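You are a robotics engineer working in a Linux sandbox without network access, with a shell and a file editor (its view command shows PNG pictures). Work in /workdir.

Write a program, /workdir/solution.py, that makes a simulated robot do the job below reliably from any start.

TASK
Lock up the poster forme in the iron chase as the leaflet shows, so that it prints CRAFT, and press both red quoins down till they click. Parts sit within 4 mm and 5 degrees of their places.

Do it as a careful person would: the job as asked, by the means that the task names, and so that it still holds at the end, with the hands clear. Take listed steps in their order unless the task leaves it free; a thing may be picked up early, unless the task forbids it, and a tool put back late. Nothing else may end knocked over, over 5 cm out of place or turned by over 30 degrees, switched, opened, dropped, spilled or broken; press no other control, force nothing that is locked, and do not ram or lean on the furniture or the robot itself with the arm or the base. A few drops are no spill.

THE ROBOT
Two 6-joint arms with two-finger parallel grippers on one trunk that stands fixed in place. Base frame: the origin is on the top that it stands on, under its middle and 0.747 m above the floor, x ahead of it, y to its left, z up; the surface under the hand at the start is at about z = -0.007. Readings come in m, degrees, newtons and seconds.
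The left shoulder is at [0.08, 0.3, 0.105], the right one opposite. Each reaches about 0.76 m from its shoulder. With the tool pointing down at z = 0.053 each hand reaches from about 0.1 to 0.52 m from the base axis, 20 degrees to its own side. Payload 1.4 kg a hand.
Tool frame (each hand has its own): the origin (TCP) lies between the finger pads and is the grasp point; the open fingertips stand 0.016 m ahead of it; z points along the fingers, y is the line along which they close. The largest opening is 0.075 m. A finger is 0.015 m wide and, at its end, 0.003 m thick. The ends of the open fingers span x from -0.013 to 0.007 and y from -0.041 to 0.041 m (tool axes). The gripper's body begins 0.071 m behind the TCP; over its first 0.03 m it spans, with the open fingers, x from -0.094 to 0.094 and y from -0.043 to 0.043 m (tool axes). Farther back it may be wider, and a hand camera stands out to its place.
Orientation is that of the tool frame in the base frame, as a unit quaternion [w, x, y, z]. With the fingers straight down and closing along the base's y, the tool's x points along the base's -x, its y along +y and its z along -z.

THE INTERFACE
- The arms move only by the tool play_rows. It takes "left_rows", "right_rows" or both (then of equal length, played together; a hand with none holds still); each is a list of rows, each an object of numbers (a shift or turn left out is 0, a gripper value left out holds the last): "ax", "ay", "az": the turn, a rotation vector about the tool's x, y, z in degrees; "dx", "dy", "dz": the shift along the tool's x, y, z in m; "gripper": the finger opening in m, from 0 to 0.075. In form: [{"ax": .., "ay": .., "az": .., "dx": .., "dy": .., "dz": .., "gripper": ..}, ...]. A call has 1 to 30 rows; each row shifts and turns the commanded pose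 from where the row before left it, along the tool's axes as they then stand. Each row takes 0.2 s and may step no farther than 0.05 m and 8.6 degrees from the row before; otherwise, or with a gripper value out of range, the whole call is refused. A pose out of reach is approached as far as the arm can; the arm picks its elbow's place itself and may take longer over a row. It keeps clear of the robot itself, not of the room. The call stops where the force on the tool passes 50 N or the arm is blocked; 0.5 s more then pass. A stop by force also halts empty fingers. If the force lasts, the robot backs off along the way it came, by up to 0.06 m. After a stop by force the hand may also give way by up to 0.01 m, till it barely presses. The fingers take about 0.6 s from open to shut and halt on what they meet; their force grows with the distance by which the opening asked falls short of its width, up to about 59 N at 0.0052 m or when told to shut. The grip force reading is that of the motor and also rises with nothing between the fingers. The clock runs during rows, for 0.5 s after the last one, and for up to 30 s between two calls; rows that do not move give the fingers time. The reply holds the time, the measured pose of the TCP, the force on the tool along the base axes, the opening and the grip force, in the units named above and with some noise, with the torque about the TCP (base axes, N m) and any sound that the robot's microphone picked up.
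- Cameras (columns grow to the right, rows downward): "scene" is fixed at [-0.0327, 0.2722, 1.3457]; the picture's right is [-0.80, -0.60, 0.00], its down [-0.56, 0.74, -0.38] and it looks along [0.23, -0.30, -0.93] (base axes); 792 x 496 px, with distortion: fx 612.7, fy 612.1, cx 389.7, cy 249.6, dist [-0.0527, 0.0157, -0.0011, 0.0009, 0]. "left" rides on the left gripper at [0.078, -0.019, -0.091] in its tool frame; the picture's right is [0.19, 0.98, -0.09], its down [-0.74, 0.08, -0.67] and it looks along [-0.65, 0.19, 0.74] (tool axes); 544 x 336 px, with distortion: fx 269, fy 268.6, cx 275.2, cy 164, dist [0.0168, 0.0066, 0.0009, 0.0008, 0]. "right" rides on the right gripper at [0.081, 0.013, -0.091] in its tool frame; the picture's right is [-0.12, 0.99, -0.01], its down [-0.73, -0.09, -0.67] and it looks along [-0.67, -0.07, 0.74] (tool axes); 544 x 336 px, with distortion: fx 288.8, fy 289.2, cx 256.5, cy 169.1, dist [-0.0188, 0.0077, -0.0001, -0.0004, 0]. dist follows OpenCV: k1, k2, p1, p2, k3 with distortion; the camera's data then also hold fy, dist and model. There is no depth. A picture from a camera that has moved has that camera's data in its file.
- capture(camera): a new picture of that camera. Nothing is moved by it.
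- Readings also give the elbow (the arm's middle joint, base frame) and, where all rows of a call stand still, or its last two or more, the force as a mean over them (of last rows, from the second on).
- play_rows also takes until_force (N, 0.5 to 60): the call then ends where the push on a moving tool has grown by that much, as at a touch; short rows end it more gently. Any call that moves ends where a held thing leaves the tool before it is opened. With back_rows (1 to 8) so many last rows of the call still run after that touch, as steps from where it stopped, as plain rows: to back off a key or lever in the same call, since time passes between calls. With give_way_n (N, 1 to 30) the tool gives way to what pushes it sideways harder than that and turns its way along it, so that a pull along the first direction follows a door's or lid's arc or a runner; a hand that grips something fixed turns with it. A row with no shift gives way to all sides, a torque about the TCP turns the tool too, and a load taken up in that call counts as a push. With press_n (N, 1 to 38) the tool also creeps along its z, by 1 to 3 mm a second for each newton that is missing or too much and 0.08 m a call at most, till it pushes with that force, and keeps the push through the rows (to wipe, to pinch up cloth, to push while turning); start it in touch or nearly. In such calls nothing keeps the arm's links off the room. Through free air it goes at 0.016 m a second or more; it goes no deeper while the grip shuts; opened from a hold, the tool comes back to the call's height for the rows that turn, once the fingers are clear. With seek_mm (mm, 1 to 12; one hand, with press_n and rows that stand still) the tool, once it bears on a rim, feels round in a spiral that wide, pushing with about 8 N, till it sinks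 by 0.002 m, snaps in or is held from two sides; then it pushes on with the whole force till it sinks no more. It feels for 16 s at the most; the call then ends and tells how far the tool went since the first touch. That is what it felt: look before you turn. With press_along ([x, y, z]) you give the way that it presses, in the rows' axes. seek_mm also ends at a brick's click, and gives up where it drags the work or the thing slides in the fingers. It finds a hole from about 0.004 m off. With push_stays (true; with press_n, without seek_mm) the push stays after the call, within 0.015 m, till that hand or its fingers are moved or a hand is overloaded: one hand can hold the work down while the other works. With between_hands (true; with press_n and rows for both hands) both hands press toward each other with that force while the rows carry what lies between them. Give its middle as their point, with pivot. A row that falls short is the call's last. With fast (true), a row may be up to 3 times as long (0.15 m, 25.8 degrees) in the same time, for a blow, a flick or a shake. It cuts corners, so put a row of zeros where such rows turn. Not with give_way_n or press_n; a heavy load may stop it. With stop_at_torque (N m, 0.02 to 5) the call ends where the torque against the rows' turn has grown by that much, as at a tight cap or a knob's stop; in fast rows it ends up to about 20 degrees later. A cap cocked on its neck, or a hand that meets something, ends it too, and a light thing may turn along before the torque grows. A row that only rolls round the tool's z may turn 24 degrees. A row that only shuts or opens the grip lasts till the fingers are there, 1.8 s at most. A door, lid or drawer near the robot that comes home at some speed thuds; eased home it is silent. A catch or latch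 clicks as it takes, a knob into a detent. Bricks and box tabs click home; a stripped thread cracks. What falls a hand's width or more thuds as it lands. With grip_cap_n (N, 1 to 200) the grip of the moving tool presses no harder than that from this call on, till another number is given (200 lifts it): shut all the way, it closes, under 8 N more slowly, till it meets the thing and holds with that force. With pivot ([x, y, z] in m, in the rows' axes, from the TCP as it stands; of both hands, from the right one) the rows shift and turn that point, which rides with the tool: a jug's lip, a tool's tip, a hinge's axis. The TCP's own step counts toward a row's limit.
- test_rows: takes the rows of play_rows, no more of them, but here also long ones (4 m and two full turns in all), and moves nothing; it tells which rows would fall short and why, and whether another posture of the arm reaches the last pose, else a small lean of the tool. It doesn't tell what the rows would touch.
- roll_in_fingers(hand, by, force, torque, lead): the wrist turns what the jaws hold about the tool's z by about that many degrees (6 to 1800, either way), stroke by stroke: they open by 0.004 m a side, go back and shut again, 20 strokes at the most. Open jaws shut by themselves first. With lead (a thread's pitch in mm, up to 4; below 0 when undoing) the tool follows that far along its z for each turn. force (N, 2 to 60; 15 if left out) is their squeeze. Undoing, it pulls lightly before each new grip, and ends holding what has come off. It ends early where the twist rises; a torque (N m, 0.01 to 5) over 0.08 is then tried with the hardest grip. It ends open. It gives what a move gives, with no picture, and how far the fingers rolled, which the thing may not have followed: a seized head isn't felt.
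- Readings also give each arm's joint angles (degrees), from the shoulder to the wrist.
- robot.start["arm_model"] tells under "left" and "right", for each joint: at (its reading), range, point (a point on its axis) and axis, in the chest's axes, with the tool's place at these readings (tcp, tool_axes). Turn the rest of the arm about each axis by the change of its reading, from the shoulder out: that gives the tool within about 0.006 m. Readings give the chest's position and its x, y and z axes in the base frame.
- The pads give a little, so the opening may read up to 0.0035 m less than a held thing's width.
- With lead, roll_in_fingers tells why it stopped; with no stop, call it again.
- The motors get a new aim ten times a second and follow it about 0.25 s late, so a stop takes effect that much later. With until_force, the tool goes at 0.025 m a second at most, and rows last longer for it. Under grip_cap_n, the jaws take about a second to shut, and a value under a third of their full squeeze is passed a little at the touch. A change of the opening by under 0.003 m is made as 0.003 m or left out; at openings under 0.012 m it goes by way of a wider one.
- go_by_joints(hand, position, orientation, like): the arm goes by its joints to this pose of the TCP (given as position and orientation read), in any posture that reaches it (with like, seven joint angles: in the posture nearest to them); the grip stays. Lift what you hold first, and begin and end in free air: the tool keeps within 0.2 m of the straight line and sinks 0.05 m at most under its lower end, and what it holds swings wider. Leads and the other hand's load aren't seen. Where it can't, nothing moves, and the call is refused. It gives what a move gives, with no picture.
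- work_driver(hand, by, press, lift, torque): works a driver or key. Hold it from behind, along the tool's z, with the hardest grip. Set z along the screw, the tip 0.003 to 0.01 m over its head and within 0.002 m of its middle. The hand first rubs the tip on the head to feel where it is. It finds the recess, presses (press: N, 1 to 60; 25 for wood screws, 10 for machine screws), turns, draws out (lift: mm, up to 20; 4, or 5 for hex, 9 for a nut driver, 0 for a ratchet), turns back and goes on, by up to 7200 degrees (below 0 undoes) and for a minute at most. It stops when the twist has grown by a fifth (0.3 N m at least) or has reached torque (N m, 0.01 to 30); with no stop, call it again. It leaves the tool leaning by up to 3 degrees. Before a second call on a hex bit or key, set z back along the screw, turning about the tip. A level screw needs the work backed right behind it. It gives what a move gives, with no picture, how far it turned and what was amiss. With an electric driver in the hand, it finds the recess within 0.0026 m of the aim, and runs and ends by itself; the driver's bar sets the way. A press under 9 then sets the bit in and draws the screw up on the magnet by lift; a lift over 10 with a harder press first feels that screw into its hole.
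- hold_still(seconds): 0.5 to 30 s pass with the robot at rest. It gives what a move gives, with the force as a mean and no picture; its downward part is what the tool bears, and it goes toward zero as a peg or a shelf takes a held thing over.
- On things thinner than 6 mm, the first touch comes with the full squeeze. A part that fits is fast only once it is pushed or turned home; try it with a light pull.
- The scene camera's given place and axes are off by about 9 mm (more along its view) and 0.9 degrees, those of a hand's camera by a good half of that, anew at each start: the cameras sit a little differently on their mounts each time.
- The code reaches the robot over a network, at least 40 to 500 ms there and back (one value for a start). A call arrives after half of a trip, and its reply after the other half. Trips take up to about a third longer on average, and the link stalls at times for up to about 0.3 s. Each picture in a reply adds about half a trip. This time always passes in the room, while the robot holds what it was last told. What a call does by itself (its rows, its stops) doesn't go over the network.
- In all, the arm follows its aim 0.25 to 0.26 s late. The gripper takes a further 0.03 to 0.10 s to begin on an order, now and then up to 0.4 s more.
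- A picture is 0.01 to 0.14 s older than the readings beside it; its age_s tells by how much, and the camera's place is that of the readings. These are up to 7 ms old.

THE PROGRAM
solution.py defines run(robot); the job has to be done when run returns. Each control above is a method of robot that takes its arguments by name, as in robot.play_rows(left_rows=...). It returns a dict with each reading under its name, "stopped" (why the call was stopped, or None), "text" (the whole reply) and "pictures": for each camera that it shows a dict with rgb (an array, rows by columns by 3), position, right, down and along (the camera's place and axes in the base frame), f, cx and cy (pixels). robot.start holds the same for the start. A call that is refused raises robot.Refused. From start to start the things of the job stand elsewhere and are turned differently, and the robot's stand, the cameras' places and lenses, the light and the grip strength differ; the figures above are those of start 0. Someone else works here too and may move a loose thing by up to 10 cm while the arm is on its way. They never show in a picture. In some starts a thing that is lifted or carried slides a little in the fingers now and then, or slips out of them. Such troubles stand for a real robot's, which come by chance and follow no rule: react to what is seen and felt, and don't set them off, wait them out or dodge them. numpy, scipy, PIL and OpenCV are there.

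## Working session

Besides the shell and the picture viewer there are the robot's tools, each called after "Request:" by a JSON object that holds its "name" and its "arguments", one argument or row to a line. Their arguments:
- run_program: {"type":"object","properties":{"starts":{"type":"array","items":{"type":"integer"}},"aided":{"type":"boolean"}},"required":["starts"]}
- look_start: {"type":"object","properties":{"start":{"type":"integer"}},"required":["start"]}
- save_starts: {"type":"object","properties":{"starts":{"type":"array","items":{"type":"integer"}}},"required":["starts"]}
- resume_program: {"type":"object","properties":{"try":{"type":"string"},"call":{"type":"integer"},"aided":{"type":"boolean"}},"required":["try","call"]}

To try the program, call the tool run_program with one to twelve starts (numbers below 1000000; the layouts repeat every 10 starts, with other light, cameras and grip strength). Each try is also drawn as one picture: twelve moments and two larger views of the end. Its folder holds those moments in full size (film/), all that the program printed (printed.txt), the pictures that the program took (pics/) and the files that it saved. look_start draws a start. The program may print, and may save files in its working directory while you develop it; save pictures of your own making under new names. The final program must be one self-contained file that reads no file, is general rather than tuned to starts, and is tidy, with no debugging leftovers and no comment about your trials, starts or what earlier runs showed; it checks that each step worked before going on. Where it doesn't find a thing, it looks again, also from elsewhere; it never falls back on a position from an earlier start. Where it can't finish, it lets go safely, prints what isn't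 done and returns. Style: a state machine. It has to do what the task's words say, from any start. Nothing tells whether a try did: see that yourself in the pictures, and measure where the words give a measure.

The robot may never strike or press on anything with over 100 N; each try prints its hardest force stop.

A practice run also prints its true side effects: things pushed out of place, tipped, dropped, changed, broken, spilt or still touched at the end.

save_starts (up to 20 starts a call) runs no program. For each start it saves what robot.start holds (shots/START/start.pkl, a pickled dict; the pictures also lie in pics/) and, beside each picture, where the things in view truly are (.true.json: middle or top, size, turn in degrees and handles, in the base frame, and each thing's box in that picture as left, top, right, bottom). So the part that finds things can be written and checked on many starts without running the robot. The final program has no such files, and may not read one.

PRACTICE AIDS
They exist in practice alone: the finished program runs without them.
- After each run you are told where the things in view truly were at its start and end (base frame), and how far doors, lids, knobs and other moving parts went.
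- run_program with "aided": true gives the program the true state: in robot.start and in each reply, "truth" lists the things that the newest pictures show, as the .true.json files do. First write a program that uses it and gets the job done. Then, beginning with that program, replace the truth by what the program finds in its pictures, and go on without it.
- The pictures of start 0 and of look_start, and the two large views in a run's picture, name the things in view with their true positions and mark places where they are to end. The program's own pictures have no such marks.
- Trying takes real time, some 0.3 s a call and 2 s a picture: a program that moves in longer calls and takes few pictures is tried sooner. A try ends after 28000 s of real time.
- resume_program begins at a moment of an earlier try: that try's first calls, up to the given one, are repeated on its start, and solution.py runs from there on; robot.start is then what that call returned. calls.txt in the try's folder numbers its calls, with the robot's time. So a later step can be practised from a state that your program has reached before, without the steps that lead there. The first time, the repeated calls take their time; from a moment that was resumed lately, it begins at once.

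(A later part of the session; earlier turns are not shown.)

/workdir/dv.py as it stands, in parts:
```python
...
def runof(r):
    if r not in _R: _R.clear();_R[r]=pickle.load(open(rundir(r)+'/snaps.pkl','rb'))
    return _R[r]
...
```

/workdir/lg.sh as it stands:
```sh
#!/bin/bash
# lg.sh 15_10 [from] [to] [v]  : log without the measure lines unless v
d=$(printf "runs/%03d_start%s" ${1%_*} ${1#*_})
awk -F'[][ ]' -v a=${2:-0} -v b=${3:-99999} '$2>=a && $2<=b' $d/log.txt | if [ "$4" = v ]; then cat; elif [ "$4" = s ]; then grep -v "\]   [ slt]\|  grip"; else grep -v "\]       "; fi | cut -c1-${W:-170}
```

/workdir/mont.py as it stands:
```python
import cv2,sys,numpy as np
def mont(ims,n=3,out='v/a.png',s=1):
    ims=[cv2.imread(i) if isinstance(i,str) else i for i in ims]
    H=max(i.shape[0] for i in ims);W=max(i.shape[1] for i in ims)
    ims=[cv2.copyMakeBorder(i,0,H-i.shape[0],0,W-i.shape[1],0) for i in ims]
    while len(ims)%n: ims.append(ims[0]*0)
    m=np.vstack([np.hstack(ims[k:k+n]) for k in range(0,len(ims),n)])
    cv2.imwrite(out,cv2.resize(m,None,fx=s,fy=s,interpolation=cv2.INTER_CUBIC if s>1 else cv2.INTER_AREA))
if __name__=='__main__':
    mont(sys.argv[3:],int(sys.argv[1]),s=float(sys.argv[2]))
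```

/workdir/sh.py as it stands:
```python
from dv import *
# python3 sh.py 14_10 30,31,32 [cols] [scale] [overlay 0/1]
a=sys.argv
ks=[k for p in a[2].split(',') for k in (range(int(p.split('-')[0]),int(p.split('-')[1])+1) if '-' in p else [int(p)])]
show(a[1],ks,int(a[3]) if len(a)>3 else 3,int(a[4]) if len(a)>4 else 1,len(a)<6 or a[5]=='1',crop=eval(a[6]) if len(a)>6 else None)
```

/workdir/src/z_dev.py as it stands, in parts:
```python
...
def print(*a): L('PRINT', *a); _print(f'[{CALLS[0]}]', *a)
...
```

View /workdir/runs/019_start18/film.png

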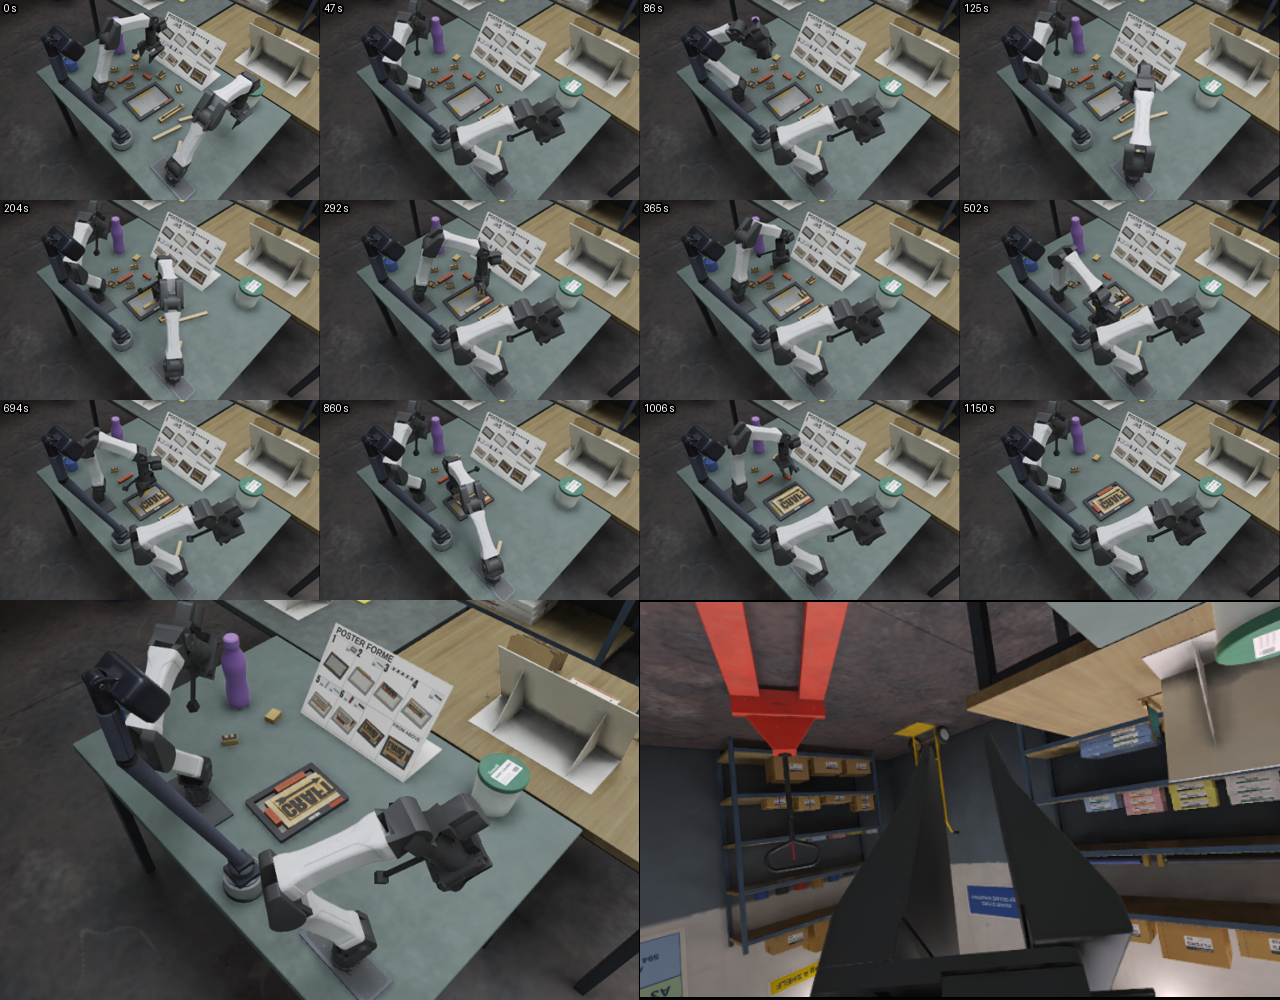

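```bash
cd /workdir && W=150 ./lg.sh 19_14 150 170 v | grep -v "  [TFARC] in\|arrow in\|strip in"; echo; W=150 ./lg.sh 19_14 572 612 v | grep -v "  [TFARC] in\|arrow in\|strip in"
```

```text
[153 261s]   slide n=7 miss 1.7/2.0 (-0.9 -0.2 1.5) z (31.0) F [0.1, 2.5, 5.6]
[154 261s]   look #43 left (328.4 230.6 32.4) <-3.1 3.4 129.6 49.1 74.6 99.4>
[154 261s]       T held sup 0.87 n 214 mis 0.05 res 0.29 d (-0.1 0.1 -0.2) <0.2 -0.1 0.0>
[154 261s]       chase  sup 0.98 n 466 mis 0.00 res 0.13 d (0.2 0.3 -0.2) <-0.0 -0.0 -0.1>
[154 261s]       R  sup 1.00 n 163 mis 0.07 res 0.31 d (-0.9 -0.2 0.4) <-0.1 0.2 -0.3>
[164 276s] PRINT SET: the left hand is held up
[164 276s] RECOVER letter T cpu 45
[165 278s]   slide n=1 miss 1.7/inf (-1.6 -0.3 0.1) z (77.8) F [0.4, 0.1, -0.6]
[166 278s] RELAY letter T cpu 48
[168 283s]   travel left (256.5 303.3 70.0) err (0.7 -2.3 -1.0)
[169 283s]   look #44 left (257.0 301.1 68.7) <-25.9 -14.4 136.0 64.1 75.9 85.9>
[169 283s]       T held sup 0.89 n 216 mis 0.05 res 0.24 d (-0.0 0.1 -0.3) <0.2 0.2 -0.1>
[169 283s]       A  sup 0.99 n 63 mis 0.03 res 0.28 d (-0.0 -1.4 -0.1) <-0.2 -0.0 -0.0>
[169 283s]       C  sup 0.98 n 260 mis 0.05 res 0.26 d (-0.3 -0.1 0.2) <0.0 -0.0 -0.1>
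[169 283s]       short quoin  sup 0.97 n 78 mis 0.01 res 0.28 d (-0.7 -0.4 0.0) <-0.1 0.0 0.1>

[572 870s]   travel left (482.9 182.2 72.3) err (2.5 2.0 1.1)
[573 870s]   look #119 left (485.3 184.2 73.7) <21.9 30.0 80.1 56.0 94.0 -42.4>
[573 870s]       long quoin  sup 1.00 n 126 mis 0.00 res 0.36 d (-1.0 0.3 -0.2) <0.0 0.0 -0.0>
[573 870s]       chase  sup 0.97 n 231 mis 0.00 res 0.50 d (-0.5 0.7 0.2) <0.0 -0.0 0.1>
[573 870s]       short quoin in sup 0.97 n 52 mis 0.00 res 0.23 d (-0.2 0.2 0.4) <0.0 0.1 -0.2>
[574 872s]   slide n=1 miss 1.4/3.0 (0.4 1.3 0.2) z (47.3) F [0.1, 0.4, 0.1]
[575 872s]   look #120 left (483.5 182.5 47.4) <22.5 30.9 84.9 50.4 94.1 -42.1>
[575 872s]       long quoin  sup 1.00 n 178 mis 0.00 res 0.30 d (-0.9 0.4 0.1) <0.0 0.0 -0.2>
[575 872s]       chase  sup 0.96 n 225 mis 0.00 res 0.65 d (0.2 0.1 0.2) <0.0 -0.0 -0.2>
[575 872s]       short quoin in sup 0.98 n 44 mis 0.00 res 0.19 d (-0.0 -0.0 -0.1) <0.0 0.0 0.0>
[576 875s]   slide n=1 miss 1.0/1.5 (0.7 -0.5 0.3) z (27.3) F [-0.1, -0.5, 0.7]
[577 876s]   grip (0.0 20.0)
[578 878s]   slide n=1 miss 4.5/inf (-1.4 0.6 -4.1) z (72.5) F [-0.1, -0.6, -1.0]
[578 878s] SET foot quoin cpu 81
[580 881s]   travel left (278.9 158.9 81.0) err (1.2 -0.8 -0.8)
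[581 881s]   look #121 left (279.8 157.7 80.3) <38.0 -0.2 115.4 60.0 85.3 -37.3>
[581 881s]       long quoin held sup 0.85 n 125 mis 0.01 res 0.42 d (3.0 1.6 6.8) <-0.5 -0.2 -0.3>
[581 881s]       chase  sup 0.94 n 249 mis 0.02 res 0.47 d (-1.2 -2.1 0.2) <0.0 0.0 0.0>
[582 884s]   slide n=1 miss 1.1/2.0 (0.4 0.0 -1.0) z (46.3) F [0.5, -0.5, -0.3]
[583 884s]   look #122 left (279.7 157.2 45.4) <38.0 2.2 121.2 52.0 85.1 -36.8>
[583 884s]       long quoin held sup 0.77 n 124 mis 0.01 res 0.42 d (0.2 0.3 0.6) <0.2 0.3 -0.2>
[583 884s]       chase  sup 0.78 n 187 mis 0.02 res 0.42 d (0.8 1.5 -1.3) <-0.2 0.2 -0.0>
[584 886s]   slide n=1 miss 0.9/1.0 (-0.6 0.3 -0.5) z (43.7) F [-0.1, -0.7, 0.4]
[588 891s] PRINT SET: the left hand is held up
[588 891s] RECOVER foot quoin cpu 82
[589 893s]   slide n=1 miss 4.1/inf (-2.3 1.8 -2.8) z (82.4) F [-0.4, 0.4, -0.5]
[590 893s] RELAY foot quoin cpu 85
[592 898s]   travel left (207.0 150.5 65.9) err (-0.3 0.5 0.1)
[593 898s]   look #123 left (206.3 150.6 65.7) <49.7 -10.6 128.0 56.0 87.5 -15.3>
[593 898s]       long quoin held sup 0.90 n 124 mis 0.01 res 0.39 d (-0.2 -0.1 0.0) <-0.3 0.2 -0.0>
[593 898s]       chase  sup 0.89 n 342 mis 0.02 res 0.28 d (0.3 -1.0 -0.4) <-0.1 -0.0 0.1>
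[606 918s] PRINT RELAY: the left hand is held up
[606 918s] RECOVER foot quoin cpu 85
[607 920s]   slide n=1 miss 2.6/inf (-1.3 1.4 -1.7) z (74.0) F [0.0, 0.0, -1.7]
[608 920s] RELAY foot quoin cpu 88
[610 925s]   travel left (207.0 149.9 65.9) err (-1.8 0.9 -2.9)
[611 925s]   look #124 left (204.9 150.8 62.8) <51.8 -10.1 128.3 57.7 85.0 -35.5>
[611 925s]       long quoin held sup 0.92 n 125 mis 0.01 res 0.42 d (-0.2 -0.1 -0.0) <-0.3 1.2 -0.0>
[611 925s]       chase  sup 0.98 n 350 mis 0.02 res 0.24 d (0.0 -0.9 -0.5) <-0.1 0.0 -0.0>
[611 925s]       short quoin in sup 0.98 n 74 mis 0.00 res 0.17 d (0.2 0.1 -0.0) <0.0 -0.0 0.0>
```

```bash
cd /workdir && export OMP_NUM_THREADS=1 OPENBLAS_NUM_THREADS=1 && python3 sh.py 19_14 120,121,122,123 4 2 1 "(170,0,400,300)"; grep -h "grip (0.0" runs/019_start14/log.txt | tr '\n' ' '; python3 - <<'E'
from dv import *
R=runof('19_14')
for k in (119,120,121,122,123,124):
    for t in R['snaps'][k]['truth']:
        if 'long wedge' in t['name']: print(k,t['centre'],t['yaw'],t['tilt'],t['foot_top_z'])
for c,n,k,r in R['rec']:
    if (575<=c<=596 or 146<=c<=164) and 'left_position' in r:
        print(c,n[:4],r.get('left_position'),r['left_wrist_force'],r['left_opening'],[b[:90] for a,b in r.items() if 'reach' in a])
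E
```

```text
[11 15s]   grip (0.0 0.0) [22 33s]   grip (0.0 0.0) [83 169s]   grip (0.0 15.2) [139 240s]   grip (0.0 49.7) [185 305s]   grip (0.0 26.8) [226 360s]   grip (0.0 47.2) [265 412s]   grip (0.0 35.1) [302 465s]   grip (0.0 31.7) [346 526s]   grip (0.0 47.2) [388 586s]   grip (0.0 23.1) [437 660s]   grip (0.0 15.2) [488 741s]   grip (0.0 15.3) [551 838s]   grip (0.0 52.1) [577 876s]   grip (0.0 20.0) 119 [0.475, 0.171, 0.004] 114.0 0 [-0.006, 0.015]
120 [0.475, 0.171, 0.004] 114.0 0 [-0.006, 0.015]
121 [0.267, 0.151, 0.057] 101.0 12 [0.045, 0.07]
122 [0.267, 0.15, 0.022] 101.0 12 [0.01, 0.034]
123 [0.193, 0.144, 0.042] 111.0 10 [0.03, 0.054]
124 [0.191, 0.145, 0.039] 89.0 7 [0.027, 0.051]
146 play [0.3209, 0.2296, 0.0448] [-0.5, -0.4, -0.4] 0.0495 []
147 play [0.3189, 0.2284, 0.0227] [-1.0, 0.0, 1.7] 0.0495 []
148 play [0.3189, 0.2281, 0.0225] [-0.1, 0.6, 4.6] 0.0495 []
149 play [0.3189, 0.228, 0.0225] [-0.3, 1.5, 4.5] 0.0495 []
150 go_b [0.3188, 0.2283, 0.0228] [0.2, 0.7, 1.7] 0.0494 []
151 play [0.3189, 0.2281, 0.0226] [-0.5, -0.3, 2.4] 0.0494 []
152 play [0.319, 0.2281, 0.0225] [1.0, 0.6, 4.5] 0.0494 []
153 play [0.3191, 0.2279, 0.0223] [0.1, 2.5, 5.6] 0.0494 []
155 play [0.3201, 0.23, 0.0221] [-1.5, -0.8, 3.4] 0.0494 []
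156 play [0.321, 0.2318, 0.0217] [-1.0, -0.4, 3.7] 0.0494 []
157 go_b [0.3204, 0.2303, 0.0225] [1.0, 0.1, 1.2] 0.0494 []
158 play [0.3202, 0.2295, 0.022] [0.8, 0.9, 4.1] 0.0494 []
159 play [0.3205, 0.2302, 0.0218] [0.6, 0.0, 4.7] 0.0494 []
160 go_b [0.3203, 0.2292, 0.0225] [1.5, 0.2, 1.1] 0.0494 []
161 play [0.3203, 0.2296, 0.0221] [-0.2, -1.1, 2.7] 0.0494 []
162 play [0.3205, 0.2308, 0.022] [0.2, -0.8, 3.6] 0.0493 []
163 go_b [0.3204, 0.2299, 0.0226] [0.6, 0.6, 2.3] 0.0493 []
164 go_b [0.3203, 0.2295, 0.0226] [0.0, -0.1, 1.2] 0.0493 []
576 play [0.4707, 0.1719, 0.0202] [-0.1, -0.5, 0.7] 0.0371 []
577 play [0.4707, 0.1719, 0.0201] [-0.2, -0.7, 0.4] 0.02 []
578 play [0.4692, 0.173, 0.0618] [-0.1, -0.6, -1.0] 0.0199 []
580 play [0.2664, 0.1553, 0.075] [0.3, -0.1, 1.2] 0.0198 []
582 play [0.2663, 0.1544, 0.0398] [0.5, -0.5, -0.3] 0.0198 []
584 play [0.267, 0.1559, 0.0367] [-0.1, -0.7, 0.4] 0.0198 []
585 play [0.2667, 0.1561, 0.0296] [-2.0, -1.1, 7.9] 0.0198 []
586 go_b [0.2667, 0.1562, 0.0311] [-0.4, 0.2, 1.0] 0.0196 []
587 play [0.267, 0.1561, 0.0307] [-1.4, -1.1, 6.2] 0.0196 []
588 go_b [0.2668, 0.1561, 0.0311] [-0.8, 0.2, 0.1] 0.0196 []
589 play [0.265, 0.1585, 0.0738] [-0.4, 0.4, -0.5] 0.0195 []
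592 play [0.1938, 0.1488, 0.0607] [1.1, -0.4, -0.7] 0.0194 []
594 play [0.1923, 0.1496, 0.0232] [-1.4, 0.8, 11.7] 0.0192 []
595 go_b [0.1921, 0.1495, 0.0237] [0.3, -1.1, 2.0] 0.0192 []
596 play [0.1926, 0.1497, 0.0233] [-3.0, -0.2, 8.8] 0.0192 []
```

View /workdir/v/a.png

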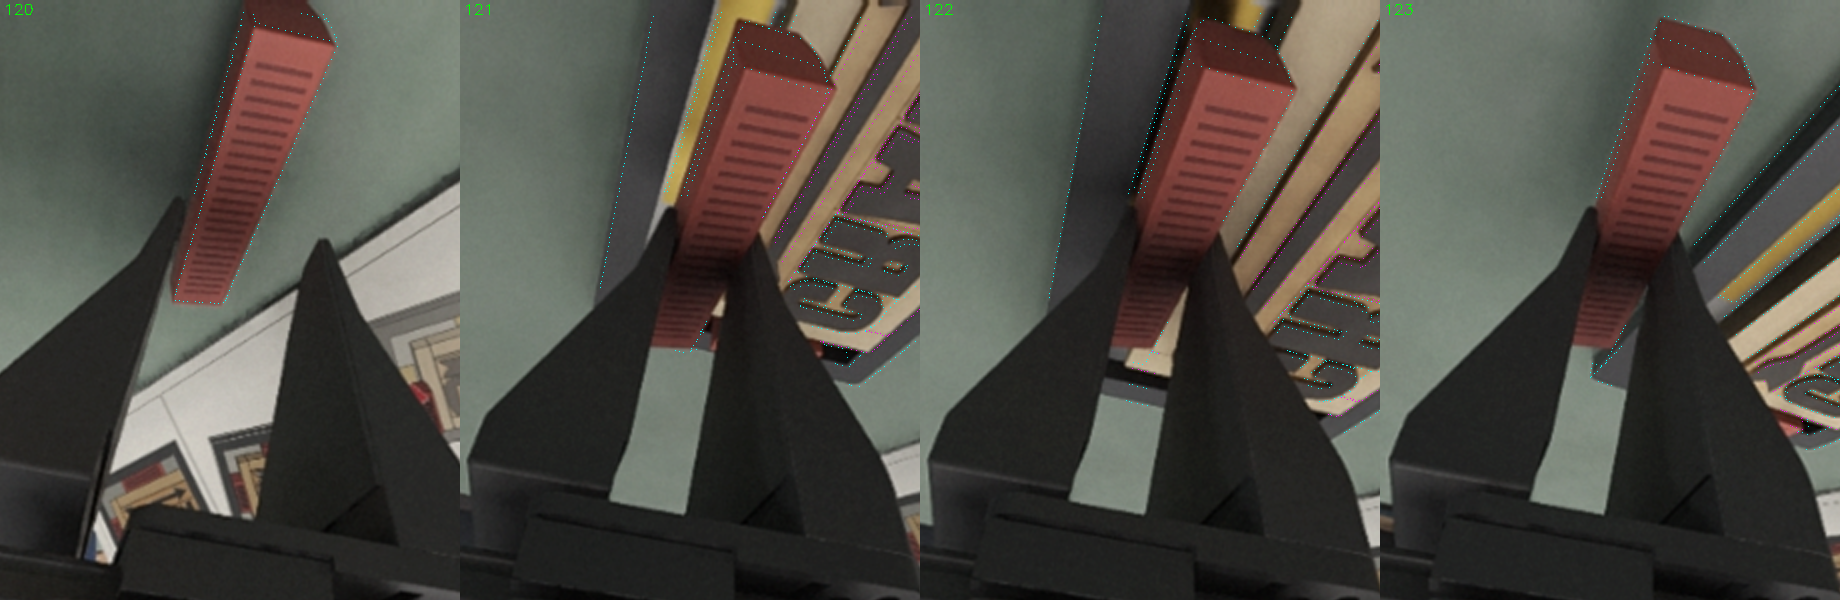

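```bash
cd /workdir && ls && wc -l src/*
```

```text
an.py
build.sh
ch0.py
dv.py
ed.py
em.py
em2.py
em3.py
fg.py
k0.py
lg.sh
lib.py
lt.py
mont.py
o1.txt
o2.txt
pics
runs
sh.py
shots
solution.py
src
src_017
start0
sv.py
t1.py
t10.py
t11.py
t12.py
t2.py
t3.py
t4.py
t5.py
t6.py
t7.py
t8.py
t9.py
v
   166 src/a_geo.py
   131 src/b_shapes.py
   316 src/c_vision.py
   497 src/d_world.py
    22 src/dev.py
   209 src/e_plan.py
   147 src/f_arm.py
   419 src/g_job.py
    88 src/kin.py
    91 src/z_dev.py
  2086 total
```

```bash
cd /workdir && cat src/a_*.py src/b_*.py
```

```text
"""Locks up the poster forme: sets CRAFT in the chase and presses both quoins home.

The hand cameras measure everything. Shape models are matched to their pictures, and
a Kalman filter turns the matches into the places of the things and the errors of the
arms. Lengths are in metres, angles in radians, and the table top is z = 0.
"""
import contextlib
import enum
import functools
import itertools
from collections import Counter, namedtuple

import cv2
import numpy as np
from scipy import ndimage
from scipy.optimize import linprog
from scipy.spatial.transform import Rotation

MM = 0.001
DEG = np.pi / 180


# ------------------------------------------------------------------ geometry

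def rotation(axis, angle):
    """A rotation matrix about the x, y or z axis (0, 1, 2). Like most of this section it takes arrays too."""
    i, j = (axis + 1) % 3, (axis + 2) % 3
    R = np.zeros(np.shape(angle) + (3, 3))
    R[..., axis, axis] = 1
    R[..., i, i] = R[..., j, j] = np.cos(angle)
    R[..., j, i] = np.sin(angle)
    R[..., i, j] = -R[..., j, i]
    return R


rx, ry, rz = (functools.partial(rotation, axis) for axis in range(3))


def frame(R=np.eye(3), p=(0, 0, 0)):
    T = np.zeros(np.broadcast_shapes(R.shape[:-2], np.shape(p)[:-1]) + (4, 4))
    T[..., :3, :3], T[..., :3, 3], T[..., 3, 3] = R, p, 1
    return T


def shift(x=0.0, y=0.0, z=0.0):
    return frame(p=(x, y, z))


def inv(T):
    return np.linalg.inv(T)


def apply(T, points):
    return np.asarray(points) @ T[:3, :3].T + T[:3, 3]


def motion(step):
    """The transform for a step given as (rotation vector, translation)."""
    return frame(cv2.Rodrigues(np.array(step[:3], float))[0], step[3:6])


def step_of(T):
    R = T[:3, :3]
    axis = np.array([R[2, 1] - R[1, 2], R[0, 2] - R[2, 0], R[1, 0] - R[0, 1]]) / 2
    sine, cosine = np.linalg.norm(axis), (np.trace(R) - 1) / 2
    if cosine < -0.9:
        turn = Rotation.from_matrix(R).as_rotvec()
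    else:
        turn = axis * (np.arctan2(sine, cosine) / sine if sine > 1e-12 else 1)
    return np.concatenate([turn, T[:3, 3]])


def adjoint(T):
    """Turns a step in the frame T into the same step in the frame that T is given in."""
    A = np.zeros((6, 6))
    A[:3, :3] = A[3:, 3:] = T[:3, :3]
    A[3:, :3] = np.cross(T[:3, 3], T[:3, :3].T).T
    return A


def yaw_of(T):
    return np.arctan2(T[1, 0], T[0, 0])


def tilt_of(T):
    return np.arccos(np.clip(T[2, 2], -1, 1))


def wrap(angle, period=2 * np.pi):
    return (angle + period / 2) % period - period / 2


def unit(v):
    return v / (np.linalg.norm(v, axis=-1, keepdims=True) + 1e-12)


# ---------------------------------------------------------------- kinematics

SIDE = {'left': 1, 'right': -1}
OTHER = {'left': 'right', 'right': 'left'}
SHOULDER = {hand: np.array([0.06, 0.3 * side, 0.1047]) for hand, side in SIDE.items()}
LIMITS = np.radians([[-148, 173], [-88, 118], [24, 175], [-88, 88], [2, 178], [-118, 118]])
DOWN = np.diag([-1.0, 1.0, -1.0])
WRIST_TO_TOOL = frame(DOWN, (-0.044, 0, -0.1663))
TOOL_TO_WRIST = inv(WRIST_TO_TOOL)
LINK_MASSES = np.array([1.47, 0.98, 0.47, 0.4, 0.7])
LINK_CENTRES = np.array([(0, 0, .132, 1), (.12, 0, .054, 1), (.03, 0, -.06, 1), (0, 0, 0, 1), (-.01, 0, -.075, 1)])


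def links(hand, q):
    """The frames of the six links and of the tool."""
    s, q = SIDE[hand], np.moveaxis(q, -1, 0)
    chain = [frame(rz(-s * q[0]), SHOULDER[hand]), frame(ry(q[1]), (0.02, 0, 0)),
             frame(ry(q[2] - np.pi / 2), (0, 0, 0.264)), frame(ry(q[3] - np.pi / 2), (0.245, 0, 0.06)),
             frame(rx(s * (q[4] - np.pi / 2)), (0, 0, -0.074)), frame(rz(s * q[5])), WRIST_TO_TOOL]
    return np.stack(list(itertools.accumulate(chain, np.matmul)), -3)


def forward(hand, q):
    return links(hand, q)[..., -1, :, :]


def inverse(hand, T):
    """The joint angles for a tool pose. Beyond the arm's length the elbow comes out straight."""
    s = SIDE[hand]
    wrist = T @ TOOL_TO_WRIST
    x, y, z = np.moveaxis(wrist[..., :3, 3] - SHOULDER[hand], -1, 0)
    heading = np.arctan2(y, x)
    M = rz(-heading) @ wrist[..., :3, :3]
    pitch, spin = np.arctan2(M[..., 0, 2], M[..., 2, 2]), np.arctan2(M[..., 1, 0], M[..., 1, 1])
    roll = -np.arcsin(np.clip(M[..., 1, 2], -1, 1))
    r, z = np.hypot(x, y) - 0.02 + 0.074 * np.sin(pitch), z + 0.074 * np.cos(pitch)
    upper, fore = 0.264, np.hypot(0.245, 0.06)
    bend = np.arccos(np.clip((r * r + z * z - upper ** 2 - fore ** 2) / (2 * upper * fore), -1, 1))
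    shoulder = np.arctan2(r, z) - np.arctan2(fore * np.sin(bend), upper + fore * np.cos(bend))
    elbow = bend + np.arctan2(0.06, 0.245)
    return np.stack([-s * heading, shoulder, elbow, pitch - shoulder - elbow + np.pi, s * roll + np.pi / 2, s * spin], -1)


def joint_axes(hand, L):
    s = SIDE[hand]
    return np.stack([sign * L[..., k, :3, axis] for k, (sign, axis) in
                     enumerate([(-s, 2), (1, 1), (1, 1), (1, 1), (s, 0), (s, 2)])], -2)


def gravity_torque(hand, q):
    L = links(hand, q)
    axes = joint_axes(hand, L)
    centres = (L[..., 1:6, :3, :] @ LINK_CENTRES[..., None])[..., 0]
    carried = LINK_MASSES * (np.arange(1, 6) >= np.arange(6)[:, None])
    moment = carried @ centres - carried.sum(1)[:, None] * L[..., :6, :3, 3]
    return 9.81 * (moment[..., 0] * axes[..., 1] - moment[..., 1] * axes[..., 0])


def tool_reading(reply, hand):
    w, x, y, z = reply[hand + '_orientation']
    return frame(Rotation.from_quat([x, y, z, w]).as_matrix(), reply[hand + '_position'])


def joint_reading(reply, hand):
    return np.radians(np.delete(reply[hand + '_joint angles'], 2))


def camera_reading(picture):
    axes = np.array([picture['right'], picture['down'], picture['along']]).T
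    return frame(Rotation.from_matrix(axes).as_matrix(), picture['position'])


# -------------------------------------------------------------------- shapes
# Outlines are in millimetres at nominal size; the common scale is measured in the run.

TABLE, WOOD, WOOD_SIDE, INK, RED, RED_SIDE, IRON, PLATE, YELLOW, BLACK = range(10)
SHADED = {WOOD: WOOD_SIDE, RED: RED_SIDE}
CUES = np.array([(0, 0, 0), (1, 0, .1), (.9, 0, -.5), (.1, 0, -.35), (0, 1, -.1), (0, 1, -.6),
                 (0, 0, -.3), (0, 0, .2), (1, 0, .1), (0, 0, -.5)], 'f4')
Face = namedtuple('Face', 'loops normal material')


class Shape:
    """A solid made of flat faces, with points along the edges that pictures are matched to."""

    def __init__(self, faces, edges=None, boxes=None):
        self.faces = [Face([np.array(loop) * MM for loop in f.loops], f.normal, f.material) for f in faces]
        keys = [(f.material, int(np.argmax(np.r_[f.normal, -f.normal]))) for f in faces]
        tints = sorted(set(keys))
        self.tint = [tints.index(key) for key in keys]
        self.materials = [material for material, _ in tints]
        loops = [np.array(loop) for f in faces for loop in f.loops]
        if edges is None:
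            edges = sorted({tuple(sorted((tuple(a), tuple(b)))) for loop in loops for a, b in pairs(loop)})
        points, tangents = [], []
        for a, b in np.array(edges, float):
            count = max(1, int(np.linalg.norm(b - a) / 1.5))
            points += [a + (b - a) * (k + 0.5) / count for k in range(count)]
            tangents += [unit(b - a)] * count
        self.points, self.tangents = np.array(points) * MM, np.array(tangents)
        low, high = np.vstack(loops).min(0) * MM, np.vstack(loops).max(0) * MM
        self.size = high - low
        self.corners = np.array(list(itertools.product(*zip(low, high))))
        self.boxes = np.array(boxes) * MM if boxes else [(low, high)]


def pairs(loop):
    return zip(loop, np.roll(loop, -1, axis=0))


def oblong(width, depth, x=0, y=0):
    return [(x + a * width / 2, y + b * depth / 2) for a, b in ((1, -1), (1, 1), (-1, 1), (-1, -1))]


def raised(loop, z):
    return np.array([(x, y, z) for x, y in loop], float)


def lid(loops, z, material, up=1):
    return [Face([raised(loop, z) for loop in loops], np.array([0.0, 0.0, up]), material)]


def walls(lower, z0, upper, z1, material):
    quads = [(a, b, d, c) for (a, b), (c, d) in zip(pairs(raised(lower, z0)), pairs(raised(upper, z1)))]
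    return [Face([q], unit(np.cross(q[2] - q[0], q[3] - q[1])), SHADED.get(material, material)) for q in quads]


def loft(sections, material):
    faces = lid([sections[0][0]], sections[0][1], material, -1) + lid([sections[-1][0]], sections[-1][1], material)
    return faces + [f for a, b in zip(sections, sections[1:]) for f in walls(*a, *b, material)]


def type_block(width, depth, *outlines):
    loops = [np.reshape(outline, (-1, 2)) for outline in outlines]
    body = loft([(oblong(width, depth), 0), (oblong(width, depth), 20.3)], WOOD)
    return Shape(body + lid(loops, 23.3, INK) + [f for loop in loops for f in walls(loop, 20.3, loop, 23.3, WOOD)])


def strip(length):
    return Shape(loft([(oblong(length, 17), 0), (oblong(length, 17), 16)], WOOD))


def quoin(length):
    return Shape(loft([(oblong(length, 15), 0), (oblong(length, 20), 11), (oblong(length, 20), 22)], RED))


def chase():
    outer, inner = oblong(236, 168), oblong(200, 132)[::-1]
    faces = lid([outer, inner], 16, IRON) + walls(outer, 0, outer, 16, IRON) + walls(inner, 4, inner, 16, IRON)
    for material, (x, y, z), size in MARKS:
        faces += lid([oblong(*size, x, y)], z, material)
    bars = [((-118, y, 0), (118, y + 18, 16)) for y in (-84, 66)] + [((x, -84, 0), (x + 18, 84, 16)) for x in (-118, 100)]
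    return Shape(faces + lid([inner], 4, PLATE), boxes=bars + [((-100, -66, 0), (100, 66, 4))])


@functools.lru_cache(64)
def gripper(opening):
    """The hand in tool axes. Only the fingers' outline toward the camera is matched."""
    cuts = [(-64, -62, 7.2, 23.6), (-56.3, -62, 6.9, 23.6), (-13.4, -31.7, 5.7, 6.8), (15.3, -7.7, 4.5, 2.6)]
    faces, edges = loft([(oblong(90, 86, -31), -75), (oblong(90, 86, -31), -64)], BLACK), []
    for side in (1, -1):
        pad = side * opening / 2
        faces += loft([(oblong(front - back, thick, (front + back) / 2, pad + side * thick / 2), z)
                       for z, back, front, thick in cuts], BLACK)
        line = [(front, pad + side * thick, z) for z, _, front, thick in cuts[1:]]
        line += [(4.5, pad, 15.3), (-7.7, pad, 15.3), (-31.7, pad, -13.4)][:3 if opening > 20 else 1]
        edges += zip(line, line[1:])
    return Shape(faces, edges)


MARKS = [(RED, (-77.5, 75.4, 16.2), (46, 12.8)), (YELLOW, (-18.7, -56, 4.2), (96, 16)),
         (YELLOW, (90.3, 10.4, 4.2), (16, 51.6))]
SHAPES = {
    'chase': chase(),
    'long strip': strip(161.7),
    'short strip': strip(110.2),
    'long quoin': quoin(100),
    'short quoin': quoin(56),
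    'arrow': type_block(161.7, 25.4, [-77, 0, -51, -10.2, -53.5, -3.6, 46, -3.6, 55.5, -9.3, 77.5, -9.3, 69, 0,
                                      77.5, 9.3, 55.5, 9.3, 46, 3.6, -53.5, 3.6, -51, 10.2]),
    'T': type_block(29.2, 50.8, [6.1, -23.8, 6.1, 14.2, 13, 14.2, 13, 23.8, -13, 23.8, -13, 14.2, -6.1, 14.2,
                                 -6.1, -23.8]),
    'F': type_block(27.6, 50.8, [12.2, -23.8, 12.2, 23.8, -12.2, 23.8, -12.2, 14.2, -.2, 14.2, -.2, 6.6, -11.4, 6.6,
                                 -11.4, -2.8, -.2, -2.8, -.2, -23.8]),
    'A': type_block(37.9, 50.8, [17.3, -23.8, 11.5, 23.8, -11.5, 23.8, -17.3, -23.8, -4.6, -23.8, -3.7, -16.2,
                                 3.7, -16.2, 4.6, -23.8], [2.6, -8.6, -2.6, -8.6, 0, 16]),
    'R': type_block(34.5, 50.8, [15.6, -23.8, 15.6, 23.8, -5, 23.8, -12.5, 20.8, -15.4, 13, -14.2, 6, -10.3, 2.7,
                                 -14, .3, -15.6, -6, -15.6, -23.8, -2.7, -23.8, -2.7, -1.3, 2.2, -1, 2.2, -23.8],
                    [2.2, 6, -3.3, 6.5, -3.3, 13.8, 2.2, 14.3]),
    'C': type_block(31, 50.8, [0, -24.3, 7, -23, 12, -18.8, 14, -11, 14, 11, 12, 18.8, 7, 23, 0, 24.3, -7, 23,
                               -12, 19, -14, 12, -14, 5, -2.7, 5, -2.6, 15, 2.6, 15, 2.6, -15, -2.6, -15, -2.7, -3.4,
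                               -14, -3.4, -14, -11, -12, -18.8, -7, -23]),
    'E': type_block(26.2, 50.8, [11.5, -23.8, 11.5, 23.8, -11, 23.8, -11, 14.2, .3, 14.2, .3, 5.2, -10.5, 5.2,
                                 -10.5, -4, .3, -4, .3, -14.2, -11.5, -14.2, -11.5, -23.8]),
    'K': type_block(36.2, 50.8, [16.5, -23.8, 16.5, 23.8, 3.8, 23.8, 3.8, 5, -1.8, 23.8, -14.8, 23.8, -7.8, 2.3,
                                 -16.5, -23.8, -3, -23.8, 3.7, -2.5, 3.7, -23.8]),
}
FLOOR, TYPE_HIGH = 4 * MM, 27.3 * MM
LETTERS = tuple('TFARCEK')
SPARE_LETTERS = ('E', 'K')
PLAIN = ('long strip', 'short strip', 'long quoin', 'short quoin')
```

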